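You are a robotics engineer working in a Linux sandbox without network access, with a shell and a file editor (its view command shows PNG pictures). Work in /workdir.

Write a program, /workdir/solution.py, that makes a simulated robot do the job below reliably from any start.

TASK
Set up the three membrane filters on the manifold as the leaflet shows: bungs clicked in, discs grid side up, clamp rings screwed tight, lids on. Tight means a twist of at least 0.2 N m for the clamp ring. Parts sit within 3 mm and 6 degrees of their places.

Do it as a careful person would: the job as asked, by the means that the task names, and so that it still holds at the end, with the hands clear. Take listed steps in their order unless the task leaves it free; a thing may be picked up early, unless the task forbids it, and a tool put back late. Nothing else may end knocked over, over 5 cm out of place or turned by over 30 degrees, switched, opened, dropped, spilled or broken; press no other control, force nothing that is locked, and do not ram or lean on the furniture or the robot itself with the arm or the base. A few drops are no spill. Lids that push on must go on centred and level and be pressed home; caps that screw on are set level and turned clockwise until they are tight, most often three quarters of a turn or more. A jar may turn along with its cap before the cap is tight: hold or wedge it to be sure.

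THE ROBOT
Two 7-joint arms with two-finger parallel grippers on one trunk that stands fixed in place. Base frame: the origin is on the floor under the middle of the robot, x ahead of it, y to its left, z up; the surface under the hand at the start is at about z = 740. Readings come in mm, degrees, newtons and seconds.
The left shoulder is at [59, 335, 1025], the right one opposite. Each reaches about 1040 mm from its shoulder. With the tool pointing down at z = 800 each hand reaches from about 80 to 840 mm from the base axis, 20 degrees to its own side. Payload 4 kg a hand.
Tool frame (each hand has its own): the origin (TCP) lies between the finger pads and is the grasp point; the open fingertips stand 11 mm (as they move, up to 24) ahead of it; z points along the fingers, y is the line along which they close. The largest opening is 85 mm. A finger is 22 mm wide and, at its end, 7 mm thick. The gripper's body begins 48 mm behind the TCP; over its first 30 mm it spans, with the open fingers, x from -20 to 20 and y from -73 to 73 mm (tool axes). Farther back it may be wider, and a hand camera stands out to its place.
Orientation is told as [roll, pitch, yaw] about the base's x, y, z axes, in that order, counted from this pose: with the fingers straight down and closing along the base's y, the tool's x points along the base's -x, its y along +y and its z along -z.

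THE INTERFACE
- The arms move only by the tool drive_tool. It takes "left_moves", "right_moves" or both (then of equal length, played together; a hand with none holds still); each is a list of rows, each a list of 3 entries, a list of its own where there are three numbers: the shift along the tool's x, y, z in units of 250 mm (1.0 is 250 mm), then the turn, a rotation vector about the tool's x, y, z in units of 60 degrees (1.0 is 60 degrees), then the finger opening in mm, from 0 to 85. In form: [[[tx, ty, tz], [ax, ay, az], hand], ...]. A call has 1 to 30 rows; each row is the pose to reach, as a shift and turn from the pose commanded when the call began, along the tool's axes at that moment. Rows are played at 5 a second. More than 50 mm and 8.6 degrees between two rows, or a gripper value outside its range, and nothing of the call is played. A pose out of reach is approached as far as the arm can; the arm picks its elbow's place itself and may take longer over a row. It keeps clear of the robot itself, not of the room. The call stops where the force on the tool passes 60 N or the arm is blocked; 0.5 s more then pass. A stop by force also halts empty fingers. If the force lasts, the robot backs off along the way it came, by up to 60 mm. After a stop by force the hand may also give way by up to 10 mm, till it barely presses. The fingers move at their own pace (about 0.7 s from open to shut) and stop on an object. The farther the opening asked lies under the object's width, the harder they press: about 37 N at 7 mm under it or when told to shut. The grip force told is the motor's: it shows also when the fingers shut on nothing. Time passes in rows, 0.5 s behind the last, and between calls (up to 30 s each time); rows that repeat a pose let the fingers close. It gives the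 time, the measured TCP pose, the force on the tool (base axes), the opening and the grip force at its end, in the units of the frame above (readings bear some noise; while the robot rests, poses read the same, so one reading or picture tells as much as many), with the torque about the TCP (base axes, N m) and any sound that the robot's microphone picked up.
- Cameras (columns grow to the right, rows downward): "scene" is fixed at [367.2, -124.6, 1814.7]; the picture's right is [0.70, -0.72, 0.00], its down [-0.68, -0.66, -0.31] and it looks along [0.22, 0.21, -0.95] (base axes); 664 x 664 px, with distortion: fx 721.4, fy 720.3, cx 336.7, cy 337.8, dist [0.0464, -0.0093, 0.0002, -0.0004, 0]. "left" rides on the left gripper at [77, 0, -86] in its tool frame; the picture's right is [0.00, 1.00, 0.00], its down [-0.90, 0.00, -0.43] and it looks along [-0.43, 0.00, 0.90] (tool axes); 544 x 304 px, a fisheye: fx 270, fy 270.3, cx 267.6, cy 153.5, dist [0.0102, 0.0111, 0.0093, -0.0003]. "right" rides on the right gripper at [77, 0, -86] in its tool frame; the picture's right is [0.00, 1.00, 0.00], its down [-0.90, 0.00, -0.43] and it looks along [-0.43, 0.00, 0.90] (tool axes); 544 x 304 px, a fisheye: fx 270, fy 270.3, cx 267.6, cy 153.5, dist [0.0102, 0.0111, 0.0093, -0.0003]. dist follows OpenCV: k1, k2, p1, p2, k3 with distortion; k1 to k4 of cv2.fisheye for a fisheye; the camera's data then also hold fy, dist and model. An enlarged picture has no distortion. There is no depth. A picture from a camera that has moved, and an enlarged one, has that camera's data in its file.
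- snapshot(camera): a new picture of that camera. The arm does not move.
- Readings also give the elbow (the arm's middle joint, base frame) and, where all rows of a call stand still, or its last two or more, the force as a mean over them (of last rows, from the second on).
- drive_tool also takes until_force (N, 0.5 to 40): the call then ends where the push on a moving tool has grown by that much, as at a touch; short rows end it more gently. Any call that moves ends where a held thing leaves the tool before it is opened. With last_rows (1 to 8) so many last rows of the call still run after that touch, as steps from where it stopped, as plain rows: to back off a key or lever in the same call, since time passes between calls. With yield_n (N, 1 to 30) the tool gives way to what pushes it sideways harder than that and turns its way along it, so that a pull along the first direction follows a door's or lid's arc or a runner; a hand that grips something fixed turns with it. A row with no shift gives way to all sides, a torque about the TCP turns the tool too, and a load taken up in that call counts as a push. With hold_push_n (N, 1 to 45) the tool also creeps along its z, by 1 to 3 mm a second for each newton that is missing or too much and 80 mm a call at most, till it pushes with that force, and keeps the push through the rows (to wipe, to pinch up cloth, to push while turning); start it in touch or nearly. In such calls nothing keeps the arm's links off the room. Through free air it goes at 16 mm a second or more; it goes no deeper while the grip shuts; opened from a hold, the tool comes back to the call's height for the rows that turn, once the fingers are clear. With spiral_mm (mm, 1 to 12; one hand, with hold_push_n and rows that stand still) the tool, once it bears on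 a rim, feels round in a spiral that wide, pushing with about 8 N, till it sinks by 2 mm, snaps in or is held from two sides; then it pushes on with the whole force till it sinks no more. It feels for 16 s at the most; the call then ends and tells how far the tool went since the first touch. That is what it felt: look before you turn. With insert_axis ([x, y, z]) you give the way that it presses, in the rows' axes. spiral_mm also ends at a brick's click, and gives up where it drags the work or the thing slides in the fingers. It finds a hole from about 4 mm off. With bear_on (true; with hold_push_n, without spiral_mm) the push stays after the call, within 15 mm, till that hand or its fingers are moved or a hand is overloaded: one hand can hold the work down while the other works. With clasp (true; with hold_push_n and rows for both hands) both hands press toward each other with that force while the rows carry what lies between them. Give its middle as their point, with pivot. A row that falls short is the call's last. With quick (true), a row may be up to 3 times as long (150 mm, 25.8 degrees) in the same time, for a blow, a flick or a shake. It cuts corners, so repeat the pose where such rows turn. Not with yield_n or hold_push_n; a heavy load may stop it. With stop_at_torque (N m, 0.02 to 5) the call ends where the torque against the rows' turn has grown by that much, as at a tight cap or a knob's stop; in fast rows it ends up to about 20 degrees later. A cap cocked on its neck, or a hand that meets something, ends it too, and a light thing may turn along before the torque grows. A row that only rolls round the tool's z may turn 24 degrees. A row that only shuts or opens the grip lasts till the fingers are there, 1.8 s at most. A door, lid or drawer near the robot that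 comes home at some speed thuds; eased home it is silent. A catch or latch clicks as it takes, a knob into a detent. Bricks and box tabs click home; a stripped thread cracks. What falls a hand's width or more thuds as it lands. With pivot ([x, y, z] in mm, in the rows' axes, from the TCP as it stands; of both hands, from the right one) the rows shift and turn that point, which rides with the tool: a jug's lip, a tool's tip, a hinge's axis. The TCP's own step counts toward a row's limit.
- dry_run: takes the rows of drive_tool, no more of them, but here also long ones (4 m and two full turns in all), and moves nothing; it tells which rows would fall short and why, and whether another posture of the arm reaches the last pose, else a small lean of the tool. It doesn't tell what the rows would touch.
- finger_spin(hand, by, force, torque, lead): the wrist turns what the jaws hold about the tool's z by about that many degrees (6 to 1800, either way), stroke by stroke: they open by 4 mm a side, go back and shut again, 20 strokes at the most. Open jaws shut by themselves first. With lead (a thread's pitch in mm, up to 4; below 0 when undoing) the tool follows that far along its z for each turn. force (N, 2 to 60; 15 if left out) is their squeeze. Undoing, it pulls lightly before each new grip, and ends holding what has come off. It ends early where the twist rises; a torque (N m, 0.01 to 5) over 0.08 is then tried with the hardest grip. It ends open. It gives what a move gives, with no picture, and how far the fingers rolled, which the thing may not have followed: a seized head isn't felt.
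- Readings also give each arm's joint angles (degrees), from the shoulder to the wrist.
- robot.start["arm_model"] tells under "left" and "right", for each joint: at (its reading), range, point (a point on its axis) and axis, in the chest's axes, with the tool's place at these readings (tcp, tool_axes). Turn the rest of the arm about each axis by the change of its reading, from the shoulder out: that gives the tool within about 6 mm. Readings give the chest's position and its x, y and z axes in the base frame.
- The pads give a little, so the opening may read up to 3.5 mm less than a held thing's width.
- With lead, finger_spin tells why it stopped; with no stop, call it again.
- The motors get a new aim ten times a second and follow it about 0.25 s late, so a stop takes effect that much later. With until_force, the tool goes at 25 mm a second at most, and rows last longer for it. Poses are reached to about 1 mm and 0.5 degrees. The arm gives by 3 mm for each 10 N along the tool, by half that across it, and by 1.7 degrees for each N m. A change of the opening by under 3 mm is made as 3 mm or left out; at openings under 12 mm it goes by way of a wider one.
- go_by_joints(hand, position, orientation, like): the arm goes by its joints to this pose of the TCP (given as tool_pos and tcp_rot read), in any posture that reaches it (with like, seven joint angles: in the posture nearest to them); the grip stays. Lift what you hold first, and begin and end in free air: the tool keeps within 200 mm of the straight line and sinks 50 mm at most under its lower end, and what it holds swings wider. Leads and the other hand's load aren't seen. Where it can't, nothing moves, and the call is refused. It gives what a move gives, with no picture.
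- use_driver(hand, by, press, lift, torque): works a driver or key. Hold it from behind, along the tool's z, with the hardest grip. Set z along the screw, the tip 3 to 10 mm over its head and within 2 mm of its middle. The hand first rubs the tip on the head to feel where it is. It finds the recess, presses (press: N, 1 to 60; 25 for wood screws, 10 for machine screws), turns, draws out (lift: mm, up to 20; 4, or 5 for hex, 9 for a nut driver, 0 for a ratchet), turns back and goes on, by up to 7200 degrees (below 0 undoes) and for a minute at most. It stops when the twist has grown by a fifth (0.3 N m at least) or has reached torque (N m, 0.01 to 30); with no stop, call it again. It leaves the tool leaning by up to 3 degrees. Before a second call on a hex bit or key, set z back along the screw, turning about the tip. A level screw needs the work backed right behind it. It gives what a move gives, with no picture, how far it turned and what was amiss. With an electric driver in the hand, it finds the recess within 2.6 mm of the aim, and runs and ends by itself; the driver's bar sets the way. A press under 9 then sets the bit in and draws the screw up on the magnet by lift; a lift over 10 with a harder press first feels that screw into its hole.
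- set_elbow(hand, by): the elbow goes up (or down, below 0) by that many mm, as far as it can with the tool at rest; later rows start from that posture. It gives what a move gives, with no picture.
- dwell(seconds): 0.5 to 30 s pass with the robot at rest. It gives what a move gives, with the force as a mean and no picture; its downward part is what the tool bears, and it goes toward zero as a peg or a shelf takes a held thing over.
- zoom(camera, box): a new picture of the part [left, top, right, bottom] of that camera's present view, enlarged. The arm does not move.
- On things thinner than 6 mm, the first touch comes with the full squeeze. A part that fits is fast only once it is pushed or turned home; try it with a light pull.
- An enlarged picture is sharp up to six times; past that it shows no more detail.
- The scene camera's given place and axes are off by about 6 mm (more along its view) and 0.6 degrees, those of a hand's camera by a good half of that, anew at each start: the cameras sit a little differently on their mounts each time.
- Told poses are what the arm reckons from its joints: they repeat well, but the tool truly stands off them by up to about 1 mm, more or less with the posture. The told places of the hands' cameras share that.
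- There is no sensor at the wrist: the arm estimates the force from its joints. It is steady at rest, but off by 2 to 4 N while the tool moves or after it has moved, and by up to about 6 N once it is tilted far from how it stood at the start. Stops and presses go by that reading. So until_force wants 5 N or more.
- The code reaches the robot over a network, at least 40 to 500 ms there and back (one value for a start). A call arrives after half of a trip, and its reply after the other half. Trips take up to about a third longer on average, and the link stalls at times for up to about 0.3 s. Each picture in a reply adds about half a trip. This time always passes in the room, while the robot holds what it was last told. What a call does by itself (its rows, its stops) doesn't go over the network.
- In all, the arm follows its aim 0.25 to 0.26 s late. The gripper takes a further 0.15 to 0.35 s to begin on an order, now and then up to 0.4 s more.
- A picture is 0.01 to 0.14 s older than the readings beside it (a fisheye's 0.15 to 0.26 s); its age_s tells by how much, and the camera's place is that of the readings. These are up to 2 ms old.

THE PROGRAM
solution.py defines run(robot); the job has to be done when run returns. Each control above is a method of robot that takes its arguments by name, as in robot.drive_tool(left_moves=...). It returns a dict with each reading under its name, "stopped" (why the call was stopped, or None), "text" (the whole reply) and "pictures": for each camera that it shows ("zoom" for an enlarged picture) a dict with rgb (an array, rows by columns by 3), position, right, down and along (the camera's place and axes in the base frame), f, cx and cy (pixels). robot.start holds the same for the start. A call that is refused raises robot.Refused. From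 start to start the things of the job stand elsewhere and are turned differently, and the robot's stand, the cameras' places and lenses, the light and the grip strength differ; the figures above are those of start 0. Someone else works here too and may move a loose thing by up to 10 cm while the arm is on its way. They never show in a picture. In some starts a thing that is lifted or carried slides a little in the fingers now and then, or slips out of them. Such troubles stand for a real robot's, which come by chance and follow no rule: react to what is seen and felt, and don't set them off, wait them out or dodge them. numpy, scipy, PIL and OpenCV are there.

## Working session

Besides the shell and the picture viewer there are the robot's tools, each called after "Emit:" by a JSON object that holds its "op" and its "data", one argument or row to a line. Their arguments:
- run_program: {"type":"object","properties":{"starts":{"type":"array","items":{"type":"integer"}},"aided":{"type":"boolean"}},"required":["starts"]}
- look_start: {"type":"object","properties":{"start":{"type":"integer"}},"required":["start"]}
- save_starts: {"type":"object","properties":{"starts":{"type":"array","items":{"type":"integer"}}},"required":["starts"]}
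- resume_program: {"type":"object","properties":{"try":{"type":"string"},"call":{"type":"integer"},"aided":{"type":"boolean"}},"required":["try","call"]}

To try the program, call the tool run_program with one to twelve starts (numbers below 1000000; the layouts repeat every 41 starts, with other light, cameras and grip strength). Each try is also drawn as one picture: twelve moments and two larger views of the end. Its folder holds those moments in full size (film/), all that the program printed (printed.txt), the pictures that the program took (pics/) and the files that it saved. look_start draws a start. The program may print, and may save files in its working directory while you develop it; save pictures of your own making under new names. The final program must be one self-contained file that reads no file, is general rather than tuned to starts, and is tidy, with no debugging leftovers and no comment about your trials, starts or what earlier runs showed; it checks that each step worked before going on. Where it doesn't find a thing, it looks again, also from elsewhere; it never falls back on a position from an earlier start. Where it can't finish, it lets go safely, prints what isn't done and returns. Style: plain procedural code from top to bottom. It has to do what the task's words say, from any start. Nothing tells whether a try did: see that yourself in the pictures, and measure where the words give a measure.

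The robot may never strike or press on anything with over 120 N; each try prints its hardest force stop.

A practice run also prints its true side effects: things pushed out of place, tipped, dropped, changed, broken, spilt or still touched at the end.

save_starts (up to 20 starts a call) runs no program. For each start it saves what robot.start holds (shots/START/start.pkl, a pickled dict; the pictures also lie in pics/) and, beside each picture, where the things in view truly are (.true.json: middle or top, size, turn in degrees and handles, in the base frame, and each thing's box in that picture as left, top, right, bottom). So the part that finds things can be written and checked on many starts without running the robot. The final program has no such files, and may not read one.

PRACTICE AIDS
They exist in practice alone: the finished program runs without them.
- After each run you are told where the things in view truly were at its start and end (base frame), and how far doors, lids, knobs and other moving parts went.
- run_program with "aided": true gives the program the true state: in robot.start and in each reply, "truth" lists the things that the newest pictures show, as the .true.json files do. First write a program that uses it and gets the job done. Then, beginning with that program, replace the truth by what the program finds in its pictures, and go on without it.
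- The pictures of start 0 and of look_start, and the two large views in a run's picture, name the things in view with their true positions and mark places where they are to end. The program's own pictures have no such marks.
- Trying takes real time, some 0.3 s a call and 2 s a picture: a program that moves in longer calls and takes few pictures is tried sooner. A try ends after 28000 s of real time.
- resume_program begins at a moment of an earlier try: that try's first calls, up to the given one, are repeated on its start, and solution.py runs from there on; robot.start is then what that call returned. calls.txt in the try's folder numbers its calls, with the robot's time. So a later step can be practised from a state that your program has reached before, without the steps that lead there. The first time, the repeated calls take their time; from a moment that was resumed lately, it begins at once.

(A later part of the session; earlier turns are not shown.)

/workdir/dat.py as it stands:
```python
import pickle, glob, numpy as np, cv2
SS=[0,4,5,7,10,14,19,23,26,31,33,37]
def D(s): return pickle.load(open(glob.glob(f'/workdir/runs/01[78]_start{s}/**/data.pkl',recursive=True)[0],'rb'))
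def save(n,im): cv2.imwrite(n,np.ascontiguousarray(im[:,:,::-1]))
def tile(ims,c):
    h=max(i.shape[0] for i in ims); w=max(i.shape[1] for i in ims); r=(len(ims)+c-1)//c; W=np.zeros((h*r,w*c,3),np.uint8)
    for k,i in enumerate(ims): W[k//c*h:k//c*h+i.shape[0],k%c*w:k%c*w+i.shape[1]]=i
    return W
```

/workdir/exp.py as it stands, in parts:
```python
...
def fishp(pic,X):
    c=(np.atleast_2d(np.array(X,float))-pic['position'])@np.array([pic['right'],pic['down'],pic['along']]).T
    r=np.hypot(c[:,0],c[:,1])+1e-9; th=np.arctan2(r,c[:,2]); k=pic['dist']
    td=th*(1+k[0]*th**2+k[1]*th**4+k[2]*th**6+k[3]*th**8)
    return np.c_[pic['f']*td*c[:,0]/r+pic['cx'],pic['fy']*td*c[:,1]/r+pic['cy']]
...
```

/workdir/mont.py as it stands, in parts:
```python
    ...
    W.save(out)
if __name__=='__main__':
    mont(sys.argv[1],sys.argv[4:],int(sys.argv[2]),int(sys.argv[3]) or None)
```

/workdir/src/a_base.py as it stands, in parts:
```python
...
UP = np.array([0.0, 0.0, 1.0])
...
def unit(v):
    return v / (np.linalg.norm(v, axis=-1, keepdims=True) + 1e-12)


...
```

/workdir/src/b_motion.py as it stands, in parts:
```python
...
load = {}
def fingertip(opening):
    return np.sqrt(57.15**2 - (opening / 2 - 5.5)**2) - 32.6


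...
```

View /workdir/m1.png

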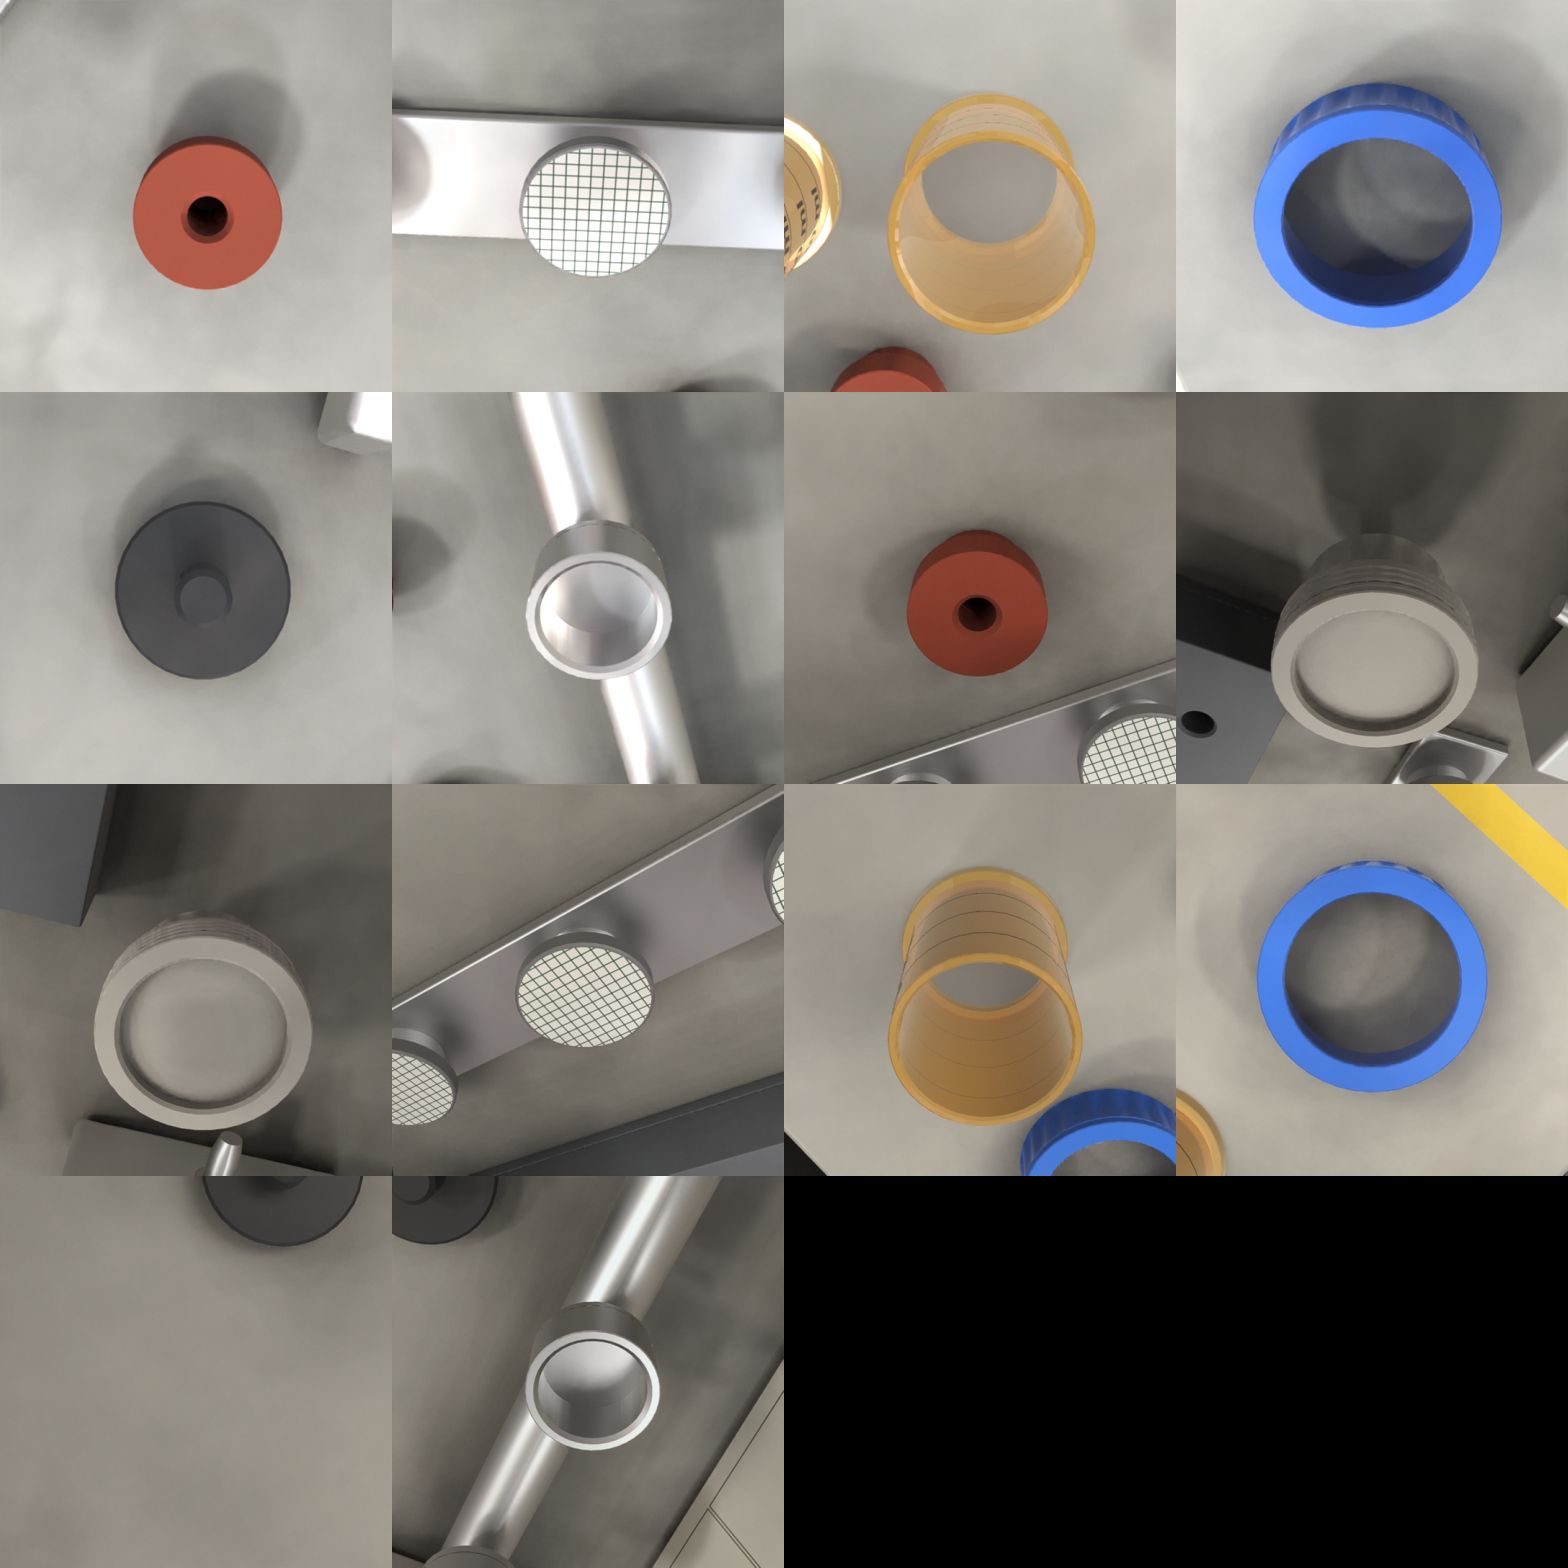

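```bash
cd /workdir/src && cat > c_vision.py <<'E'


TUBES = {
    "socket": [(14, 18, 0, 20)],
    "bung": [(4.75, 13.5, 0, 14), (4.75, 17, 14, 26)],
    "holder": [(0, 4.5, 0, 24), (0, 20, 24, 44), (0, 25, 44, 54), (20, 25, 54, 58)],
    "disc": [(0, 19, 0, 6)],
    "funnel": [(19, 24, 0, 4), (19, 21, 4, 64)],
    "ring": [(25.5, 28.5, 0, 17), (21.75, 28.5, 17, 20)],
    "lid": [(0, 18.5, 0, 7), (0, 23, 7, 11), (0, 7, 11, 27)],
}
RIMS = {
    "socket": [(18, 20), (15.5, 20)],
    "bung": [(17, 26), (17, 14), (6, 26), (13.5, 0), (4.75, 0)],
    "holder": [(25, 58), (20.5, 58), (25, 44), (20, 24), (4.5, 0)],
    "disc": [(19, 6), (19, 0)],
    "funnel": [(21, 64), (19, 64), (24, 0)],
    "ring": [(28.5, 20), (21.75, 20), (28.5, 0), (25.5, 0)],
    "lid": [(23, 11), (23, 7), (7, 27), (18.5, 0)],
}
HEIGHT = {kind: tubes[-1][3] for kind, tubes in TUBES.items()}
RADIUS = {kind: max(tube[1] for tube in tubes) for kind, tubes in TUBES.items()}
mount = {}


def camera(view):
    told = Rotation.from_matrix(np.array([view["right"], view["down"], view["along"]]).T).as_matrix()
    error = mount[view["hand"]]
    return view["position"] + told @ error[:3], told @ Rotation.from_rotvec(error[3:], degrees=True).as_matrix()


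def project(view, points):
    eye, axes = camera(view)
    c = (points - eye) @ axes
    if view.get("model") == "fisheye":
        off = np.hypot(c[..., 0], c[..., 1]) + 1e-9
        angle = np.arctan2(off, c[..., 2])
        scale = angle * np.polyval([*view["dist"][::-1], 1], angle**2) / off
    else:
        scale = 1 / np.maximum(c[..., 2], 1)
    return c[..., :2] * scale[..., None] * [view["f"], view.get("fy", view["f"])] + [view["cx"], view["cy"]]


def in_sight(view, points, margin=0.0):
    pixels = project(view, points)
    seen = ((pixels > 4) & (pixels < np.array(view["rgb"].shape[1::-1]) - 5)).all(1)
    place, spin = view["tool"]
    start = (points - place) @ spin
    way = (camera(view)[0] - place) @ spin - start + 1e-6
    for low, high in view["blocks"]:
        a, b = (np.subtract(low, margin) - start) / way, (np.add(high, margin) - start) / way
        seen &= np.maximum(np.minimum(a, b).max(1), 0) > np.minimum(np.maximum(a, b).min(1), 1)
    return seen


def finger_blocks(opening):
    gap, tip = opening / 2, fingertip(opening)
    blocks = [((-12, gap - 0.5, tip - 40), (12, gap + 11, tip + 0.5)), ((-20, gap, -70), (20, gap + 32, tip - 34))]
    return blocks + [((a[0], -b[1], a[2]), (b[0], -a[1], b[2])) for a, b in blocks]


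def outline(kind, base, axis, eye, spacing):
    side = unit(np.cross(axis, eye - base + 1e-3))
    frame = np.array([np.cross(side, axis), side, axis])
    eye = frame @ (eye - base)
    points, tangents = [], []
    for radius, z in RIMS[kind]:
        a = np.linspace(0, 2 * np.pi, int(2 * np.pi * radius / spacing) + 1, endpoint=False)
        points.append(np.c_[radius * np.cos(a), radius * np.sin(a), np.full(len(a), z)])
        tangents.append(np.c_[-np.sin(a), np.cos(a), 0 * a])
    for _, radius, low, high in TUBES[kind]:
        if eye[0] > 2 * radius:
            a, pitch = np.arccos(radius / eye[0]), spacing * np.linalg.norm(eye) / eye[0]
            for z in np.arange(low + pitch / 2, high - 1, pitch):
                points.append([(radius * np.cos(a), s * radius * np.sin(a), z) for s in (-1, 1)])
                tangents.append([UP, UP])
    points, tangents = np.vstack(points), np.vstack(tangents)
    way = eye - points + 1e-6
    nearest = -(points[:, :2] * way[:, :2]).sum(1) / (way[:, :2]**2).sum(1)
    seen = np.ones(len(points), bool)
    for inner, outer, low, high in TUBES[kind]:
        ends = np.clip(np.sort((np.array([low + 0.1, high - 0.1]) - points[:, 2:]) / way[:, 2:], 1), 0, 1)
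        along = np.c_[ends, np.clip(nearest, ends[:, 0], ends[:, 1])]
        off = np.linalg.norm(points[:, None, :2] + along[..., None] * way[:, None, :2], axis=2)
        seen &= (ends[:, 0] == ends[:, 1]) | (off.min(1) > outer - 0.15) | (off.max(1) < inner + 0.15)
    return base + points[seen] @ frame, tangents[seen] @ frame


def trace(view, kind, base, axis, spacing):
    points, tangents = outline(kind, base, axis, camera(view)[0], spacing)
    pixels = project(view, points)
    along = unit(project(view, points + 0.1 * tangents) - pixels)
    return points, pixels, along[:, ::-1] * [1, -1]


def sample(image, pixels):
    pixels = pixels.astype(np.float32)
    return cv2.remap(image, pixels[..., 0], pixels[..., 1], cv2.INTER_LINEAR)


def edge_field(view, blur):
    if ("field", blur) not in view:
        image = cv2.GaussianBlur(np.log(view["rgb"].astype(np.float32) + 20), (0, 0), blur)
        gx, gy = cv2.Sobel(image, -1, 1, 0), cv2.Sobel(image, -1, 0, 1)
        xx, yy, xy = (gx * gx).sum(2), (gy * gy).sum(2), (gx * gy).sum(2)
        total = xx + yy + 3 * np.median(xx + yy) + (0.25 / blur)**2
        view["field", blur] = np.dstack([(xx - yy) / total, 2 * xy / total])
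    return view["field", blur]


def match(view, kind, base, axis, shifts, blur, spacing):
    points, pixels, normals = trace(view, kind, base, axis, spacing)
    middle = base + axis * HEIGHT[kind] * 0.7
    moved = project(view, middle + shifts) - project(view, middle)
    field = sample(edge_field(view, blur), pixels + moved[:, None])
    double = np.c_[normals[:, 0]**2 - normals[:, 1]**2, 2 * normals[:, 0] * normals[:, 1]]
    return (field * double).sum(2).mean(1)


def edge_offsets(view, pixels, normals, reach):
    if "smooth" not in view:
        view["smooth"] = cv2.GaussianBlur(view["rgb"].astype(np.float32), (0, 0), 0.9)
    steps = np.arange(-reach - 2, reach + 2.1, 0.5)
    line = pixels[:, None] + steps[:, None] * normals[:, None]
    beside = (normals[:, ::-1] * [1, -1])[:, None]
    colour = sum(sample(view["smooth"], line + k * beside) for k in (-1.5, 0, 1.5)) / 3
    slope = np.linalg.norm(colour[:, 4:] - colour[:, :-4], axis=2) / (np.sqrt(colour[:, 2:-2].mean(2)) + 2)
    steps, inner = steps[3:-3], slope[:, 1:-1]
    peaks = (inner >= slope[:, :-2]) & (inner > slope[:, 2:])
    merit = peaks * np.sqrt(inner) * np.exp(-(steps / reach)**2)
    best, rows = merit.argmax(1), np.arange(len(pixels))
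    a, b, c = (slope[rows, best + k] for k in range(3))
    offsets = steps[best] + np.clip(0.25 * (a - c) / (a - 2 * b + c - 1e-6), -0.5, 0.5)
    return offsets, (merit.max(1) > 0) * b**2 / (b**2 + 0.7**2)


def fit(views, kind, base, axis, loose, tilt, reaches=(8, 6, 4, 3, 3, 3)):
    across = np.linalg.svd(axis[None])[2][1:]
    prior = np.zeros((5, 5))
    prior[:3, :3] = np.linalg.inv(loose @ loose.T)
    prior[3:, 3:] = np.eye(2) / np.radians(tilt)**2
    top, total = base + axis * HEIGHT[kind], np.zeros(5)
    for reach in reaches:
        rows, misses, weights = [], [], []
        for view in views:
            points, pixels, normals = trace(view, kind, top - axis * HEIGHT[kind], axis, 1.2)
            seen = in_sight(view, points)
            if seen.sum() < 20:
                continue
            points, pixels, normals = points[seen], pixels[seen], normals[seen]
            offsets, strength = edge_offsets(view, pixels, normals, reach)
            moves = [*np.eye(3), *(np.cross(a, points - top) for a in across)]
            rows.append(np.stack([((project(view, points + 1e-3 * m) - pixels) * normals).sum(1) * 1e3 for m in moves], 1))
            misses.append(offsets)
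            weights.append(strength)
        if not rows:
            return base, axis, 0.0
        rows, misses, weights, step = np.vstack(rows), np.concatenate(misses), np.concatenate(weights), np.zeros(5)
        for width in (reach / 2, reach / 4, reach / 6, reach / 6):
            w = weights / (1 + ((misses - rows @ step) / width)**2)**2 / 8
            step = np.linalg.solve(rows.T * w @ rows + prior, rows.T * w @ misses - prior @ total)
        total += step
        top = top + step[:3]
        axis = Rotation.from_rotvec(step[3:] @ across).apply(axis)
    return top - axis * HEIGHT[kind], axis, float(np.mean(weights * (np.abs(misses - rows @ step) < 1.2)))


def grid(xs, ys, zs=(0,)):
    return np.stack(np.meshgrid(xs, ys, zs, indexing="ij"), -1).reshape(-1, 3).astype(float)
E
cd /workdir && cat > lib.py <<'E'
import glob
for f in sorted(glob.glob('/workdir/src/[a-z]_*.py')): exec(compile(open(f).read(),f,'exec'))
from dat import *
mount.update(left=np.zeros(6),right=np.zeros(6))
def mkview(pic,tool,op=85,hand='left'):
    v=dict(pic); v.update(hand=hand,tool=tool,blocks=finger_blocks(op)); return v
def draw(v,kind,base,axis,col=(0,255,0),im=None):
    im=v['rgb'].copy() if im is None else im
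    p,px,n=trace(v,kind,base,axis,1.5)
    for q in px[in_sight(v,p)]: cv2.circle(im,tuple(int(round(a*8)) for a in q),6,col,-1,cv2.LINE_AA,3)
    return im
E
cat > t1.py <<'E'
from lib import *
import collections,time
res=collections.defaultdict(list); ims=[]; t0=time.time()
for s in SS:
    d=D(s); mount['left']=np.zeros(6)
    for c in d['close']:
        k=c['kind']; v=mkview(c['pic'],c['pose']); base=np.array([*c['centre'][:2],c['top']-HEIGHT[k]])
        g=np.arange(-12,12.1,1); sh=grid(g,g,); best=None
        for dz in (-6,-3,0,3,6):
            sc=match(v,k,base+dz*UP,UP,sh,3,2)
            if best is None or sc.max()>best[0]: best=(sc.max(),base+dz*UP+sh[sc.argmax()])
        b,a,q=fit([v],k,best[1],UP,np.eye(3)*4,0.5)
        res[k].append((s,best[0],q,*(b-base),np.degrees(np.arccos(a[2])),v,b,a))
print(time.time()-t0)
for k,r in res.items():
    A=np.array([x[:7] for x in r]); print(k,'coarse',np.sort(A[:,1])[[0,1,2,len(A)//2]].round(2),'q',np.sort(A[:,2])[[0,1,2,len(A)//2]].round(2),'tilt',A[:,6].mean().round(2))
for s in SS: print(s,' | '.join(k[0]+' '+' '.join('%.1f'%x[5] for x in r if x[0]==s) for k,r in res.items()))
# radial profiles on the top plane
import matplotlib; matplotlib.use('Agg'); import matplotlib.pyplot as plt
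fig,ax=plt.subplots(7,1,figsize=(14,12))
for i,(k,r) in enumerate(res.items()):
    rr=np.arange(2,31,0.05); acc=0
    for x in r:
        if x[2]<0.35: continue
        v,b,a=x[7:]; an=np.linspace(0,2*np.pi,120); u=np.linalg.svd(a[None])[2][1:]
        h=HEIGHT[k] if k!='lid' else 11
        P=b+a*h+rr[None,:,None]*(np.cos(an)[:,None,None]*u[0]+np.sin(an)[:,None,None]*u[1])
        c=sample(v['smooth'],project(v,P)); acc=acc+np.sqrt(np.linalg.norm(c[:,4:]-c[:,:-4],axis=2)).mean(0)
    ax[i].plot(rr[2:-2],acc); ax[i].set_title(k,loc='left',pad=0); ax[i].set_xticks(range(2,31)); ax[i].grid()
    print(k,[round(rr[2+j],2) for j in range(3,len(acc)-3) if acc[j]==acc[j-3:j+4].max() and acc[j]>1.25*np.median(acc)])
plt.tight_layout(); plt.savefig('m1.png',dpi=80)
E
python3 t1.py
```

```text
13.418566703796387
bung coarse [0.72 0.78 0.79 0.92] q [0.6  0.61 0.65 0.72] tilt 0.06
disc coarse [0.53 0.58 0.69 0.78] q [0.33 0.47 0.49 0.59] tilt 0.02
funnel coarse [0.19 0.63 0.63 0.75] q [0.1  0.22 0.27 0.5 ] tilt 0.32
ring coarse [0.57 0.59 0.6  0.93] q [0.21 0.21 0.22 0.76] tilt 0.12
lid coarse [0.05 0.06 0.11 0.86] q [0.03 0.03 0.03 0.78] tilt 0.06
socket coarse [0.63 0.66 0.66 0.78] q [0.36 0.41 0.42 0.56] tilt 0.03
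holder coarse [0.64 0.64 0.74 0.8 ] q [0.61 0.62 0.64 0.68] tilt 0.11
0 b 5.2 5.7 | d -4.5 -3.4 | f 7.1 6.8 | r 6.5 6.4 6.3 5.8 | l -1.1 -0.8 | s -3.9 -7.5 | h 
4 b 4.8 4.2 | d -4.0 -5.3 | f 6.5 -6.0 | r 5.3 5.2 4.2 5.9 | l -1.6 -1.0 | s -4.2 -2.4 | h 
5 b 9.2 9.7 | d 2.2 1.0 | f 10.2 5.2 | r 10.0 10.1 9.1 10.3 | l 3.7 4.3 | s -0.7 -4.5 | h 
7 b 12.9 12.0 | d 5.6 4.9 | f 6.9 5.7 | r -6.5 -6.7 -6.7 5.5 | l 5.5 7.9 | s 1.8 1.4 | h 8.1 6.4
10 b -0.6 -0.9 | d -7.3 -9.3 | f -1.7 -0.5 | r -0.2 0.6 -0.2 -0.0 | l -7.5 -7.4 | s -9.2 -9.1 | h 
14 b 7.2 7.3 | d -4.2 -1.1 | f 9.4 3.1 | r 7.7 7.6 6.7 8.6 | l 1.8 1.7 | s -1.5 0.3 | h 
19 b 5.7 4.5 | d -1.9 -6.9 | f 1.1 3.2 | r 5.2 7.4 7.4 7.4 | l -0.8 -0.1 | s -5.3 -4.0 | h 
23 b 2.1 2.0 | d -6.4 -7.5 | f 0.5 1.9 | r 0.0 0.7 2.3 1.3 | l -4.0 -4.6 | s -7.1 -8.2 | h -4.5 -4.3
26 b 8.6 5.9 | d 1.3 4.1 | f 4.6 4.6 | r 10.9 9.5 11.6 6.7 | l 4.6 -5.9 | s -4.0 0.2 | h 5.4 5.2
31 b 6.8 5.6 | d -1.2 -1.6 | f 8.8 7.8 | r 8.0 8.1 6.6 8.0 | l 0.0 1.1 | s -3.1 -1.9 | h 
33 b 4.4 4.2 | d -5.0 -3.7 | f 6.8 6.4 | r 4.8 6.2 6.0 4.8 | l -1.0 -0.9 | s -4.3 -4.3 | h -0.7 -0.6
37 b -0.5 -0.6 | d -7.9 -6.8 | f 0.8 -0.4 | r 0.4 0.3 -0.0 0.2 | l -3.0 -3.0 | s -8.6 -8.5 | h -4.3 -5.4Traceback (most recent call last):
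  File "/workdir/t1.py", line 19, in <module>
    import matplotlib; matplotlib.use('Agg'); import matplotlib.pyplot as plt
    ^^^^^^^^^^^^^^^^^
ModuleNotFoundError: No module named 'matplotlib'
```

```bash
cd /workdir && cat > t2.py <<'E'
from lib import *
ims=[]
for s,kk in ((7,'ring'),(10,'ring'),(10,'bung'),(10,'disc'),(10,'socket'),(10,'funnel'),(23,'holder'),(10,'lid')):
    d=D(s)
    c=[c for c in d['close'] if c['kind']==kk][0]
    k=c['kind']; v=mkview(c['pic'],c['pose']); base=np.array([*c['centre'][:2],c['top']-HEIGHT[k]])
    g=np.arange(-12,12.1,1); sh=grid(g,g,); best=None
    for dz in range(-15,16,3):
        sc=match(v,k,base+dz*UP,UP,sh,3,2)
        if best is None or sc.max()>best[0]: best=(sc.max(),base+dz*UP+sh[sc.argmax()])
    b,a,q=fit([v],k,best[1],UP,np.eye(3)*4,0.5)
    ce=project(v,b+UP*HEIGHT[k]*.8).astype(int); im=draw(v,k,b,a); r=int(RADIUS[k]*v['f']/np.linalg.norm(b-v['position'])*1.35)
    im=im[max(0,ce[1]-r):ce[1]+r,max(0,ce[0]-r):ce[0]+r]
    ims.append(cv2.resize(im,(480,480),interpolation=cv2.INTER_CUBIC))
save('m1.png',tile(ims,4))
E
python3 t2.py
```

```text
(no output)
```

View /workdir/m1.png

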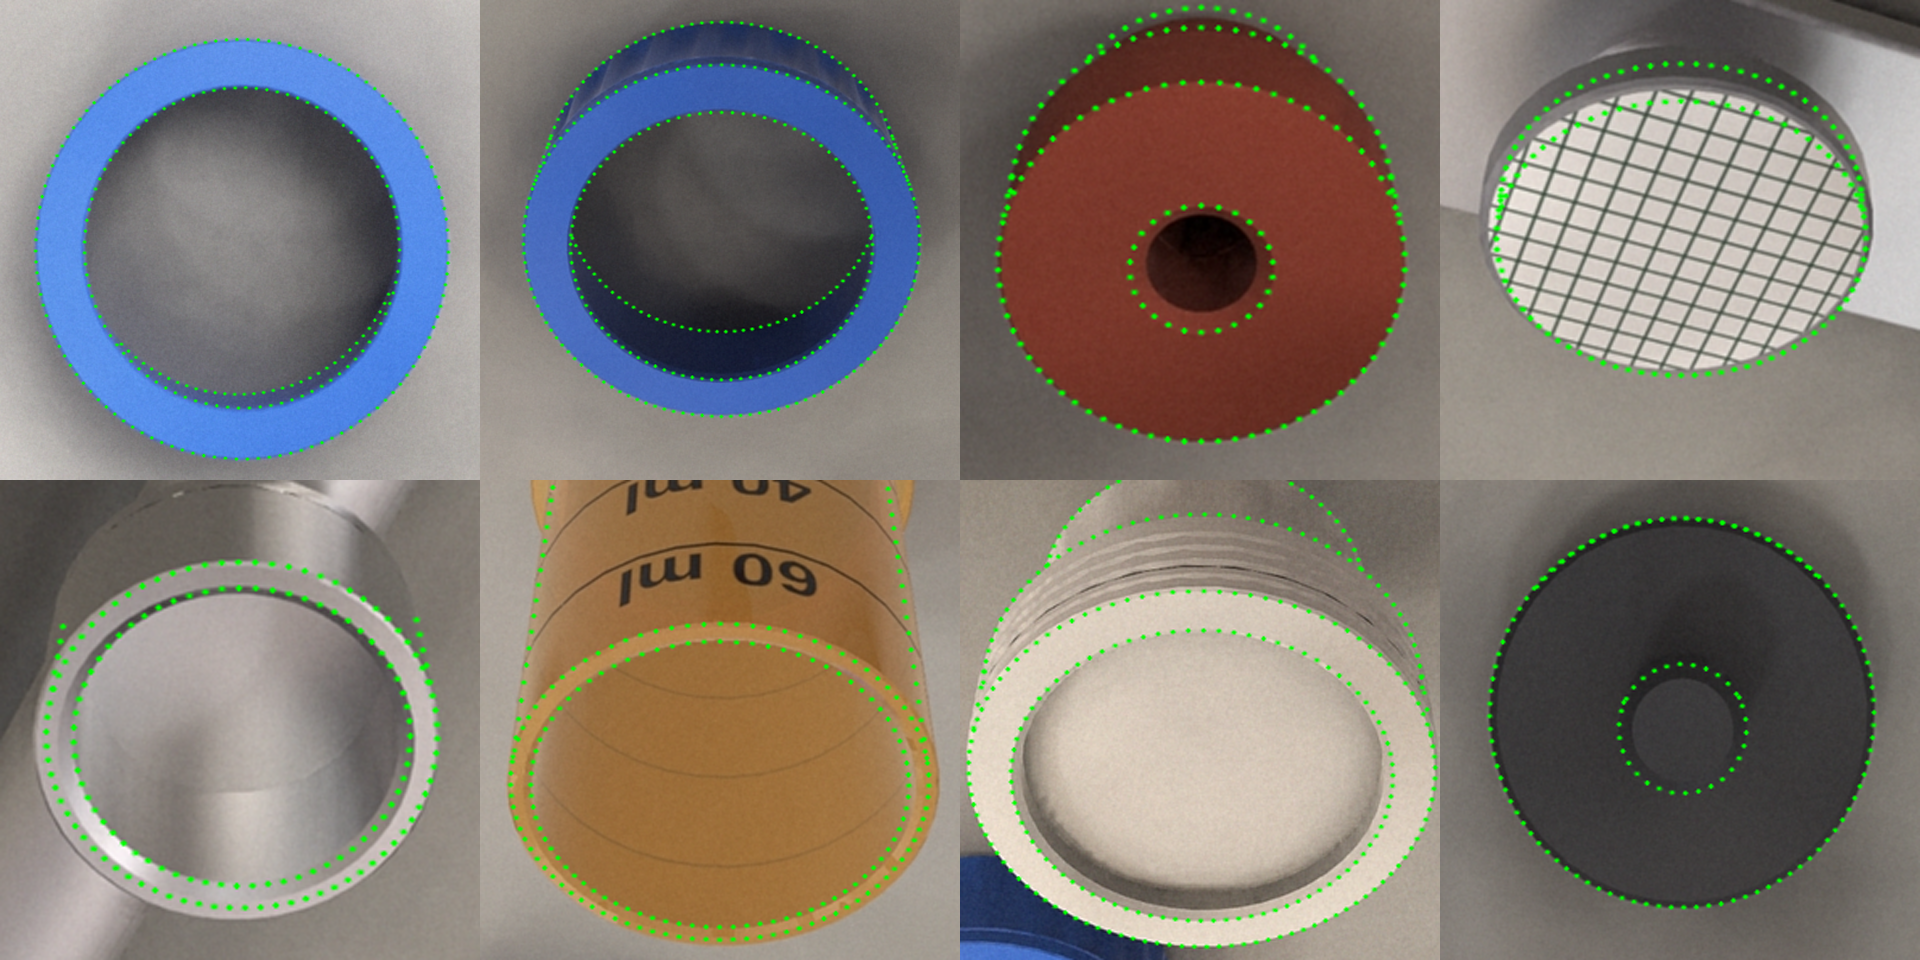

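```bash
cd /workdir && cat > t3.py <<'E'
from lib import *
import sys,collections
DS={s:D(s) for s in SS}
def fits(k):
    out=[]
    for s in SS:
        for c in DS[s]['close']:
            if c['kind']!=k: continue
            v=mkview(c['pic'],c['pose']); base=np.array([*c['centre'][:2],c['top']-HEIGHT[k]])
            g=np.arange(-9,9.1,.75); ray=unit(base+UP*HEIGHT[k]-v['position']); best=None; u=np.linalg.svd(ray[None])[2][1:]
            sh=grid(g,g)[:,:2]@u
            for dz in range(-15,16,3):
                sc=match(v,k,base+dz*ray,UP,sh,1.5,2)
                if best is None or sc.max()>best[0]: best=(sc.max(),base+dz*ray+sh[sc.argmax()])
            b,a,q=fit([v],k,best[1],UP,np.eye(3)*4,0.3,(4,3,3,3))
            if best[0]>.4 and q>.3: out.append((s,v,b,a,q,base))
    return out
def tomo(k,F,z0,z1,r0,r1,st=.125):
    rr=np.arange(r0,r1,st); zz=np.arange(z1,z0,-st); an=np.linspace(0,2*np.pi,40,endpoint=False); acc=0
    for s,v,b,a,q,_ in F:
        im=cv2.GaussianBlur(np.sqrt(v['rgb'].astype(np.float32)),(0,0),.8); gx,gy=cv2.Sobel(im,-1,1,0),cv2.Sobel(im,-1,0,1)
        xx,yy,xy=(gx*gx).sum(2),(gy*gy).sum(2),(gx*gy).sum(2); t=np.sqrt(xx+yy+1e-3)+3; fld=np.dstack([(xx-yy),2*xy])/(t*np.sqrt(xx+yy+1e-3))[...,None]
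        u=np.linalg.svd(a[None])[2][1:]
        for t in an:
            d=np.cos(t)*u[0]+np.sin(t)*u[1]; P=b+zz[:,None,None]*a+rr[None,:,None]*d
            px=project(v,P); m=P[len(zz)//2,len(rr)//2]; n=unit(project(v,m+np.cross(a,d))-project(v,m))[::-1]*[1,-1]
            acc=acc+sample(fld,px)@np.array([n[0]**2-n[1]**2,2*n[0]*n[1]])
    acc/=len(F)*len(an)
    pk=(acc==cv2.dilate(acc,np.ones((15,5))))&(acc>.13)
    print(k,len(F),'q',np.mean([f[4] for f in F]).round(2),'dz',np.mean([f[2][2]-f[5][2] for f in F]).round(1),[(float(round(rr[j],2)),float(round(zz[i],2)),float(round(acc[i,j],2))) for i,j in sorted(zip(*np.nonzero(pk)),key=lambda p:-acc[p])[:10]])
    im=cv2.applyColorMap(np.uint8(np.clip(acc/.6,0,1)*255),cv2.COLORMAP_INFERNO)[:,:,::-1]; im=cv2.resize(im,None,fx=2,fy=2)
    for r in range(int(r0)+1,int(r1)+1):
        if r%5==0: cv2.putText(im,str(r),(int((r-r0)/st*2),12),0,.4,(0,255,0)); im[:20,min(im.shape[1]-1,int((r-r0)/st*2))]=(0,255,0)
    for z in range(int(z0)+1,int(z1)):
        if z%5==0: cv2.putText(im,str(z),(0,int((z1-z)/st*2)),0,.4,(0,255,0)); im[int((z1-z)/st*2),:20]=(0,255,0)
    cv2.putText(im,k,(30,30),0,.6,(255,255,255)); return im
if __name__=='__main__':
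    RIMS.update(disc=[(18,6),(19,6)],socket=[(18,20),(15.8,20),(14,18.5)],funnel=[(21.7,64),(19.7,64)],bung=[(17,26),(6,26)],lid=[(23,11)],holder=[(25,58),(20.5,58)],ring=[(28.5,20),(21.75,20)])
    TUBES['funnel']=[(19.7,21.7,4,64)]
    ims=[]
    for k,z0,z1,r0,r1 in (('socket',-4,23,8,24),('bung',2,29,2,20),('holder',34,61,12,28),('disc',-4,10,10,22),('funnel',44,68,12,27),('funnel',-3,10,12,27),('ring',-3,24,17,32),('lid',2,30,2,26)):
        ims.append(tomo(k,fits(k),z0,z1,r0,r1))
    save('m1.png',tile(ims,4))
E
time python3 t3.py
```

```text
socket 24 q 0.65 dz -3.5 [(18.0, 19.75, 0.7), (15.88, 20.12, 0.64), (14.62, 18.75, 0.62), (15.75, 17.12, 0.31), (14.12, 22.25, 0.24), (17.38, 14.12, 0.24), (18.25, 12.88, 0.23), (14.5, 2.0, 0.23), (18.12, -0.88, 0.22), (18.25, 1.62, 0.22)]
bung 24 q 0.86 dz 5.4 [(4.62, 25.0, 0.83), (17.0, 26.0, 0.74), (6.0, 26.38, 0.48), (17.12, 15.12, 0.32), (2.62, 19.0, 0.23), (13.5, 2.38, 0.18), (4.0, 16.5, 0.18), (14.75, 6.25, 0.18), (15.75, 4.88, 0.16), (2.75, 28.75, 0.15)]
holder 10 q 0.72 dz 0.7 [(25.0, 57.88, 0.71), (19.5, 57.12, 0.61), (20.5, 58.12, 0.49), (18.88, 54.5, 0.41), (19.62, 53.38, 0.4), (25.38, 47.75, 0.31), (25.12, 45.0, 0.3), (25.62, 51.0, 0.29), (19.75, 49.62, 0.29), (20.62, 51.5, 0.29)]
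disc 24 q 0.66 dz 1.3 [(18.25, 6.25, 0.55), (19.0, 5.75, 0.52), (19.12, 1.75, 0.37), (17.25, 0.62, 0.19), (17.38, -3.88, 0.17), (11.0, 6.5, 0.17), (13.88, 6.25, 0.15)]
funnel 23 q 0.52 dz 2.3 [(21.75, 64.25, 0.57), (19.5, 63.75, 0.48), (20.88, 66.12, 0.33), (22.12, 51.38, 0.3), (22.25, 59.12, 0.22), (23.75, 57.5, 0.19), (24.38, 56.0, 0.18), (19.38, 57.5, 0.17), (19.12, 56.5, 0.17), (20.75, 53.62, 0.16)]
funnel 23 q 0.52 dz 2.3 [(24.38, 5.75, 0.3), (24.38, 1.12, 0.29), (19.0, 4.0, 0.26), (19.5, 5.75, 0.25), (21.75, 6.12, 0.24), (18.75, 7.5, 0.21), (21.12, -2.12, 0.2), (17.62, 10.0, 0.19), (20.88, 2.88, 0.17), (21.5, 0.88, 0.16)]
ring 48 q 0.86 dz 6.2 [(21.88, 20.0, 0.77), (28.5, 20.0, 0.73), (24.5, 2.62, 0.31), (28.75, 1.88, 0.25), (27.62, -2.62, 0.24), (29.75, 6.38, 0.22), (29.0, 9.38, 0.22), (31.12, 11.0, 0.21), (23.12, 8.5, 0.2), (22.25, 6.5, 0.2)]
lid 21 q 0.9 dz 0.2 [(23.0, 11.0, 0.77), (22.0, 12.38, 0.5), (5.5, 28.12, 0.42), (7.0, 26.75, 0.36), (7.12, 12.5, 0.21)]
real	0m33.523s
user	0m32.887s
sys	0m0.771s
```

View /workdir/m1.png

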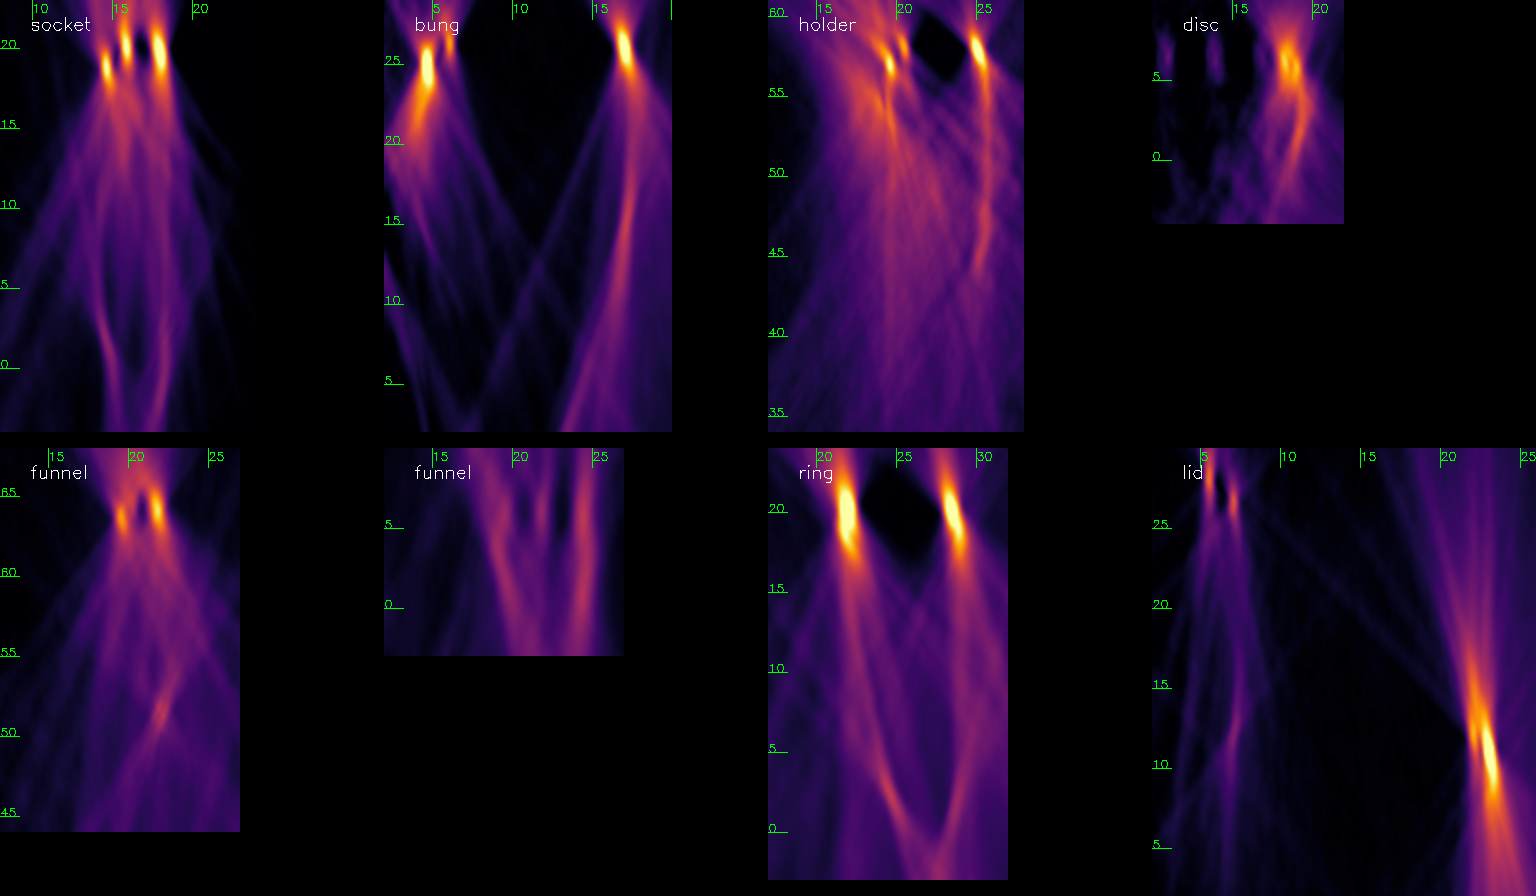

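```bash
cd /workdir && cat > t4.py <<'E'
from t3 import *
from scipy.optimize import least_squares
RIMS.update(disc=[(18.25,6),(19,5.7)],socket=[(18,20),(15.88,20),(14.62,18.75)],funnel=[(21.75,64),(19.5,64)],bung=[(17,26),(6,26),(4.62,24.8)],lid=[(23,10),(22,11),(5.5,27),(7,25.5)],holder=[(25,58),(20.5,58),(19.5,57)],ring=[(28.5,20),(21.88,20)])
TUBES.update(funnel=[(19.5,21.75,60,64)],socket=[(14.62,18,18,18.75),(15.88,18,18.75,20)],bung=[(4.6,17,22,24.8),(6,17,24.8,26)],holder=[(19.5,25,56,57),(20.5,25,57,58)],ring=[(21.88,28.5,18,20)],disc=[(0,19,4,5.7)],lid=[(0,23,8,10),(0,7,11,25.5),(0,5.5,25.5,27)])
K=list(TUBES); obs=[]
for k in K:
    for s,v,b,a,q,base in fits(k):
        h=HEIGHT[k] if k!='lid' else 10
        eye,ax=camera(v); obs.append((s,k,eye,ax,(b+a*h-eye)@ax,base+UP*h,q,a))
pickle.dump(obs,open('obs.pkl','wb'))
E
python3 t4.py; cat > t5.py <<'E'
from lib import *
from scipy.optimize import least_squares
obs=pickle.load(open('obs.pkl','rb')); K=list(TUBES)
obj=sorted({(o[0],o[1]) for o in obs})
def res(x,pri=True):
    sc=x[:7]; M=x[7:7+72].reshape(12,6); XY=x[79:].reshape(-1,2); out=[]
    for s,k,eye,ax,c,X0,q,a in obs:
        m=M[SS.index(s)]; X=X0+[*XY[obj.index((s,k))],0]
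        cc=(X-eye-ax@m[:3])@(ax@Rotation.from_rotvec(m[3:],degrees=True).as_matrix())
        d=np.linalg.norm(cc); e=(unit(c)-cc/d)*d
        out+=[*(e/.3),(np.linalg.norm(c)*sc[K.index(k)]-d)/.8]
    if not pri: return np.reshape(out,(-1,4))*[.3,.3,.3,.8]
    return np.r_[out,(M/[3,3,3,.3,.3,.3]).ravel(),XY.ravel()/3]
x0=np.r_[np.ones(7),np.zeros(72+2*len(obj))]
r=least_squares(res,x0,loss='soft_l1',x_scale='jac',max_nfev=12); x=r.x
cov=np.linalg.inv(r.jac.T@r.jac); sd=np.sqrt(np.diag(cov))
print(dict(zip(K,x[:7].round(4))),sd[:7].round(4)); np.set_printoptions(suppress=True,linewidth=150)
print(x[7:79].reshape(12,6).round(2)); print(sd[7:13].round(2))
E=res(x,False)
for k in K:
    e=E[[o[1]==k for o in obs]]; print(k,'lat',np.sort(np.linalg.norm(e[:,:3],axis=1))[[len(e)//2,-3,-2,-1]].round(2),'depth',np.sort(np.abs(e[:,3]))[[len(e)//2,-3,-2,-1]].round(2),'q',np.sort([o[6] for o in obs if o[1]==k])[[0,1,len(e)//2]].round(2))
pickle.dump(dict(zip(SS,x[7:79].reshape(12,6))),open('mounts.pkl','wb'))
print(np.abs(x[79:]).mean())
E
time python3 t5.py
```

```text
{'socket': np.float64(0.9684), 'bung': np.float64(1.028), 'holder': np.float64(0.9947), 'disc': np.float64(0.9951), 'funnel': np.float64(1.0086), 'ring': np.float64(1.0335), 'lid': np.float64(1.0024)} [0.0025 0.0027 0.0031 0.0028 0.0027 0.0025 0.0026]
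[[ 0.67 -2.2   0.25  0.15  0.18  0.03]
 [-0.08 -0.3   0.08  0.1  -0.02 -0.12]
 [-0.86 -2.68  5.    0.09 -0.2  -0.08]
 [-3.8  -0.19  9.04  0.07 -0.08 -0.15]
 [-0.19 -0.68 -6.31  0.18 -0.06  0.07]
 [-0.33 -0.36  3.05  0.1  -0.11  0.09]
 [ 0.29  1.12  1.34 -0.21  0.09 -0.06]
 [ 0.24  0.94 -2.97 -0.21  0.08 -0.05]
 [-0.05  0.41  5.89 -0.11 -0.02 -0.12]
 [-3.53 -1.27  2.42  0.27  0.   -0.02]
 [-0.51  0.02  0.5  -0.01 -0.16  0.16]
 [-0.12 -0.3  -5.68  0.09 -0.04 -0.04]]
[0.94 0.84 0.49 0.29 0.32 0.27]
socket lat [0.21 0.49 0.52 0.9 ] depth [0.35 0.59 0.63 0.8 ] q [0.7  0.73 0.85]
bung lat [0.16 0.36 0.41 0.5 ] depth [0.31 0.59 0.63 1.1 ] q [0.78 0.82 0.89]
holder lat [0.21 0.24 0.33 0.63] depth [0.51 0.64 0.72 0.78] q [0.64 0.67 0.79]
disc lat [0.29 0.47 0.53 0.55] depth [0.65 2.6  3.32 4.04] q [0.41 0.46 0.62]
funnel lat [0.13 0.35 0.35 0.44] depth [0.38 0.7  0.99 1.54] q [0.5  0.51 0.76]
ring lat [0.17 0.49 0.61 0.7 ] depth [0.15 0.53 0.59 0.82] q [0.76 0.79 0.92]
lid lat [0.13 0.37 0.56 0.63] depth [0.7  3.74 4.09 5.74] q [0.35 0.39 0.64]
0.4178471339635033
real	0m8.482s
user	0m9.483s
sys	0m0.069s
```

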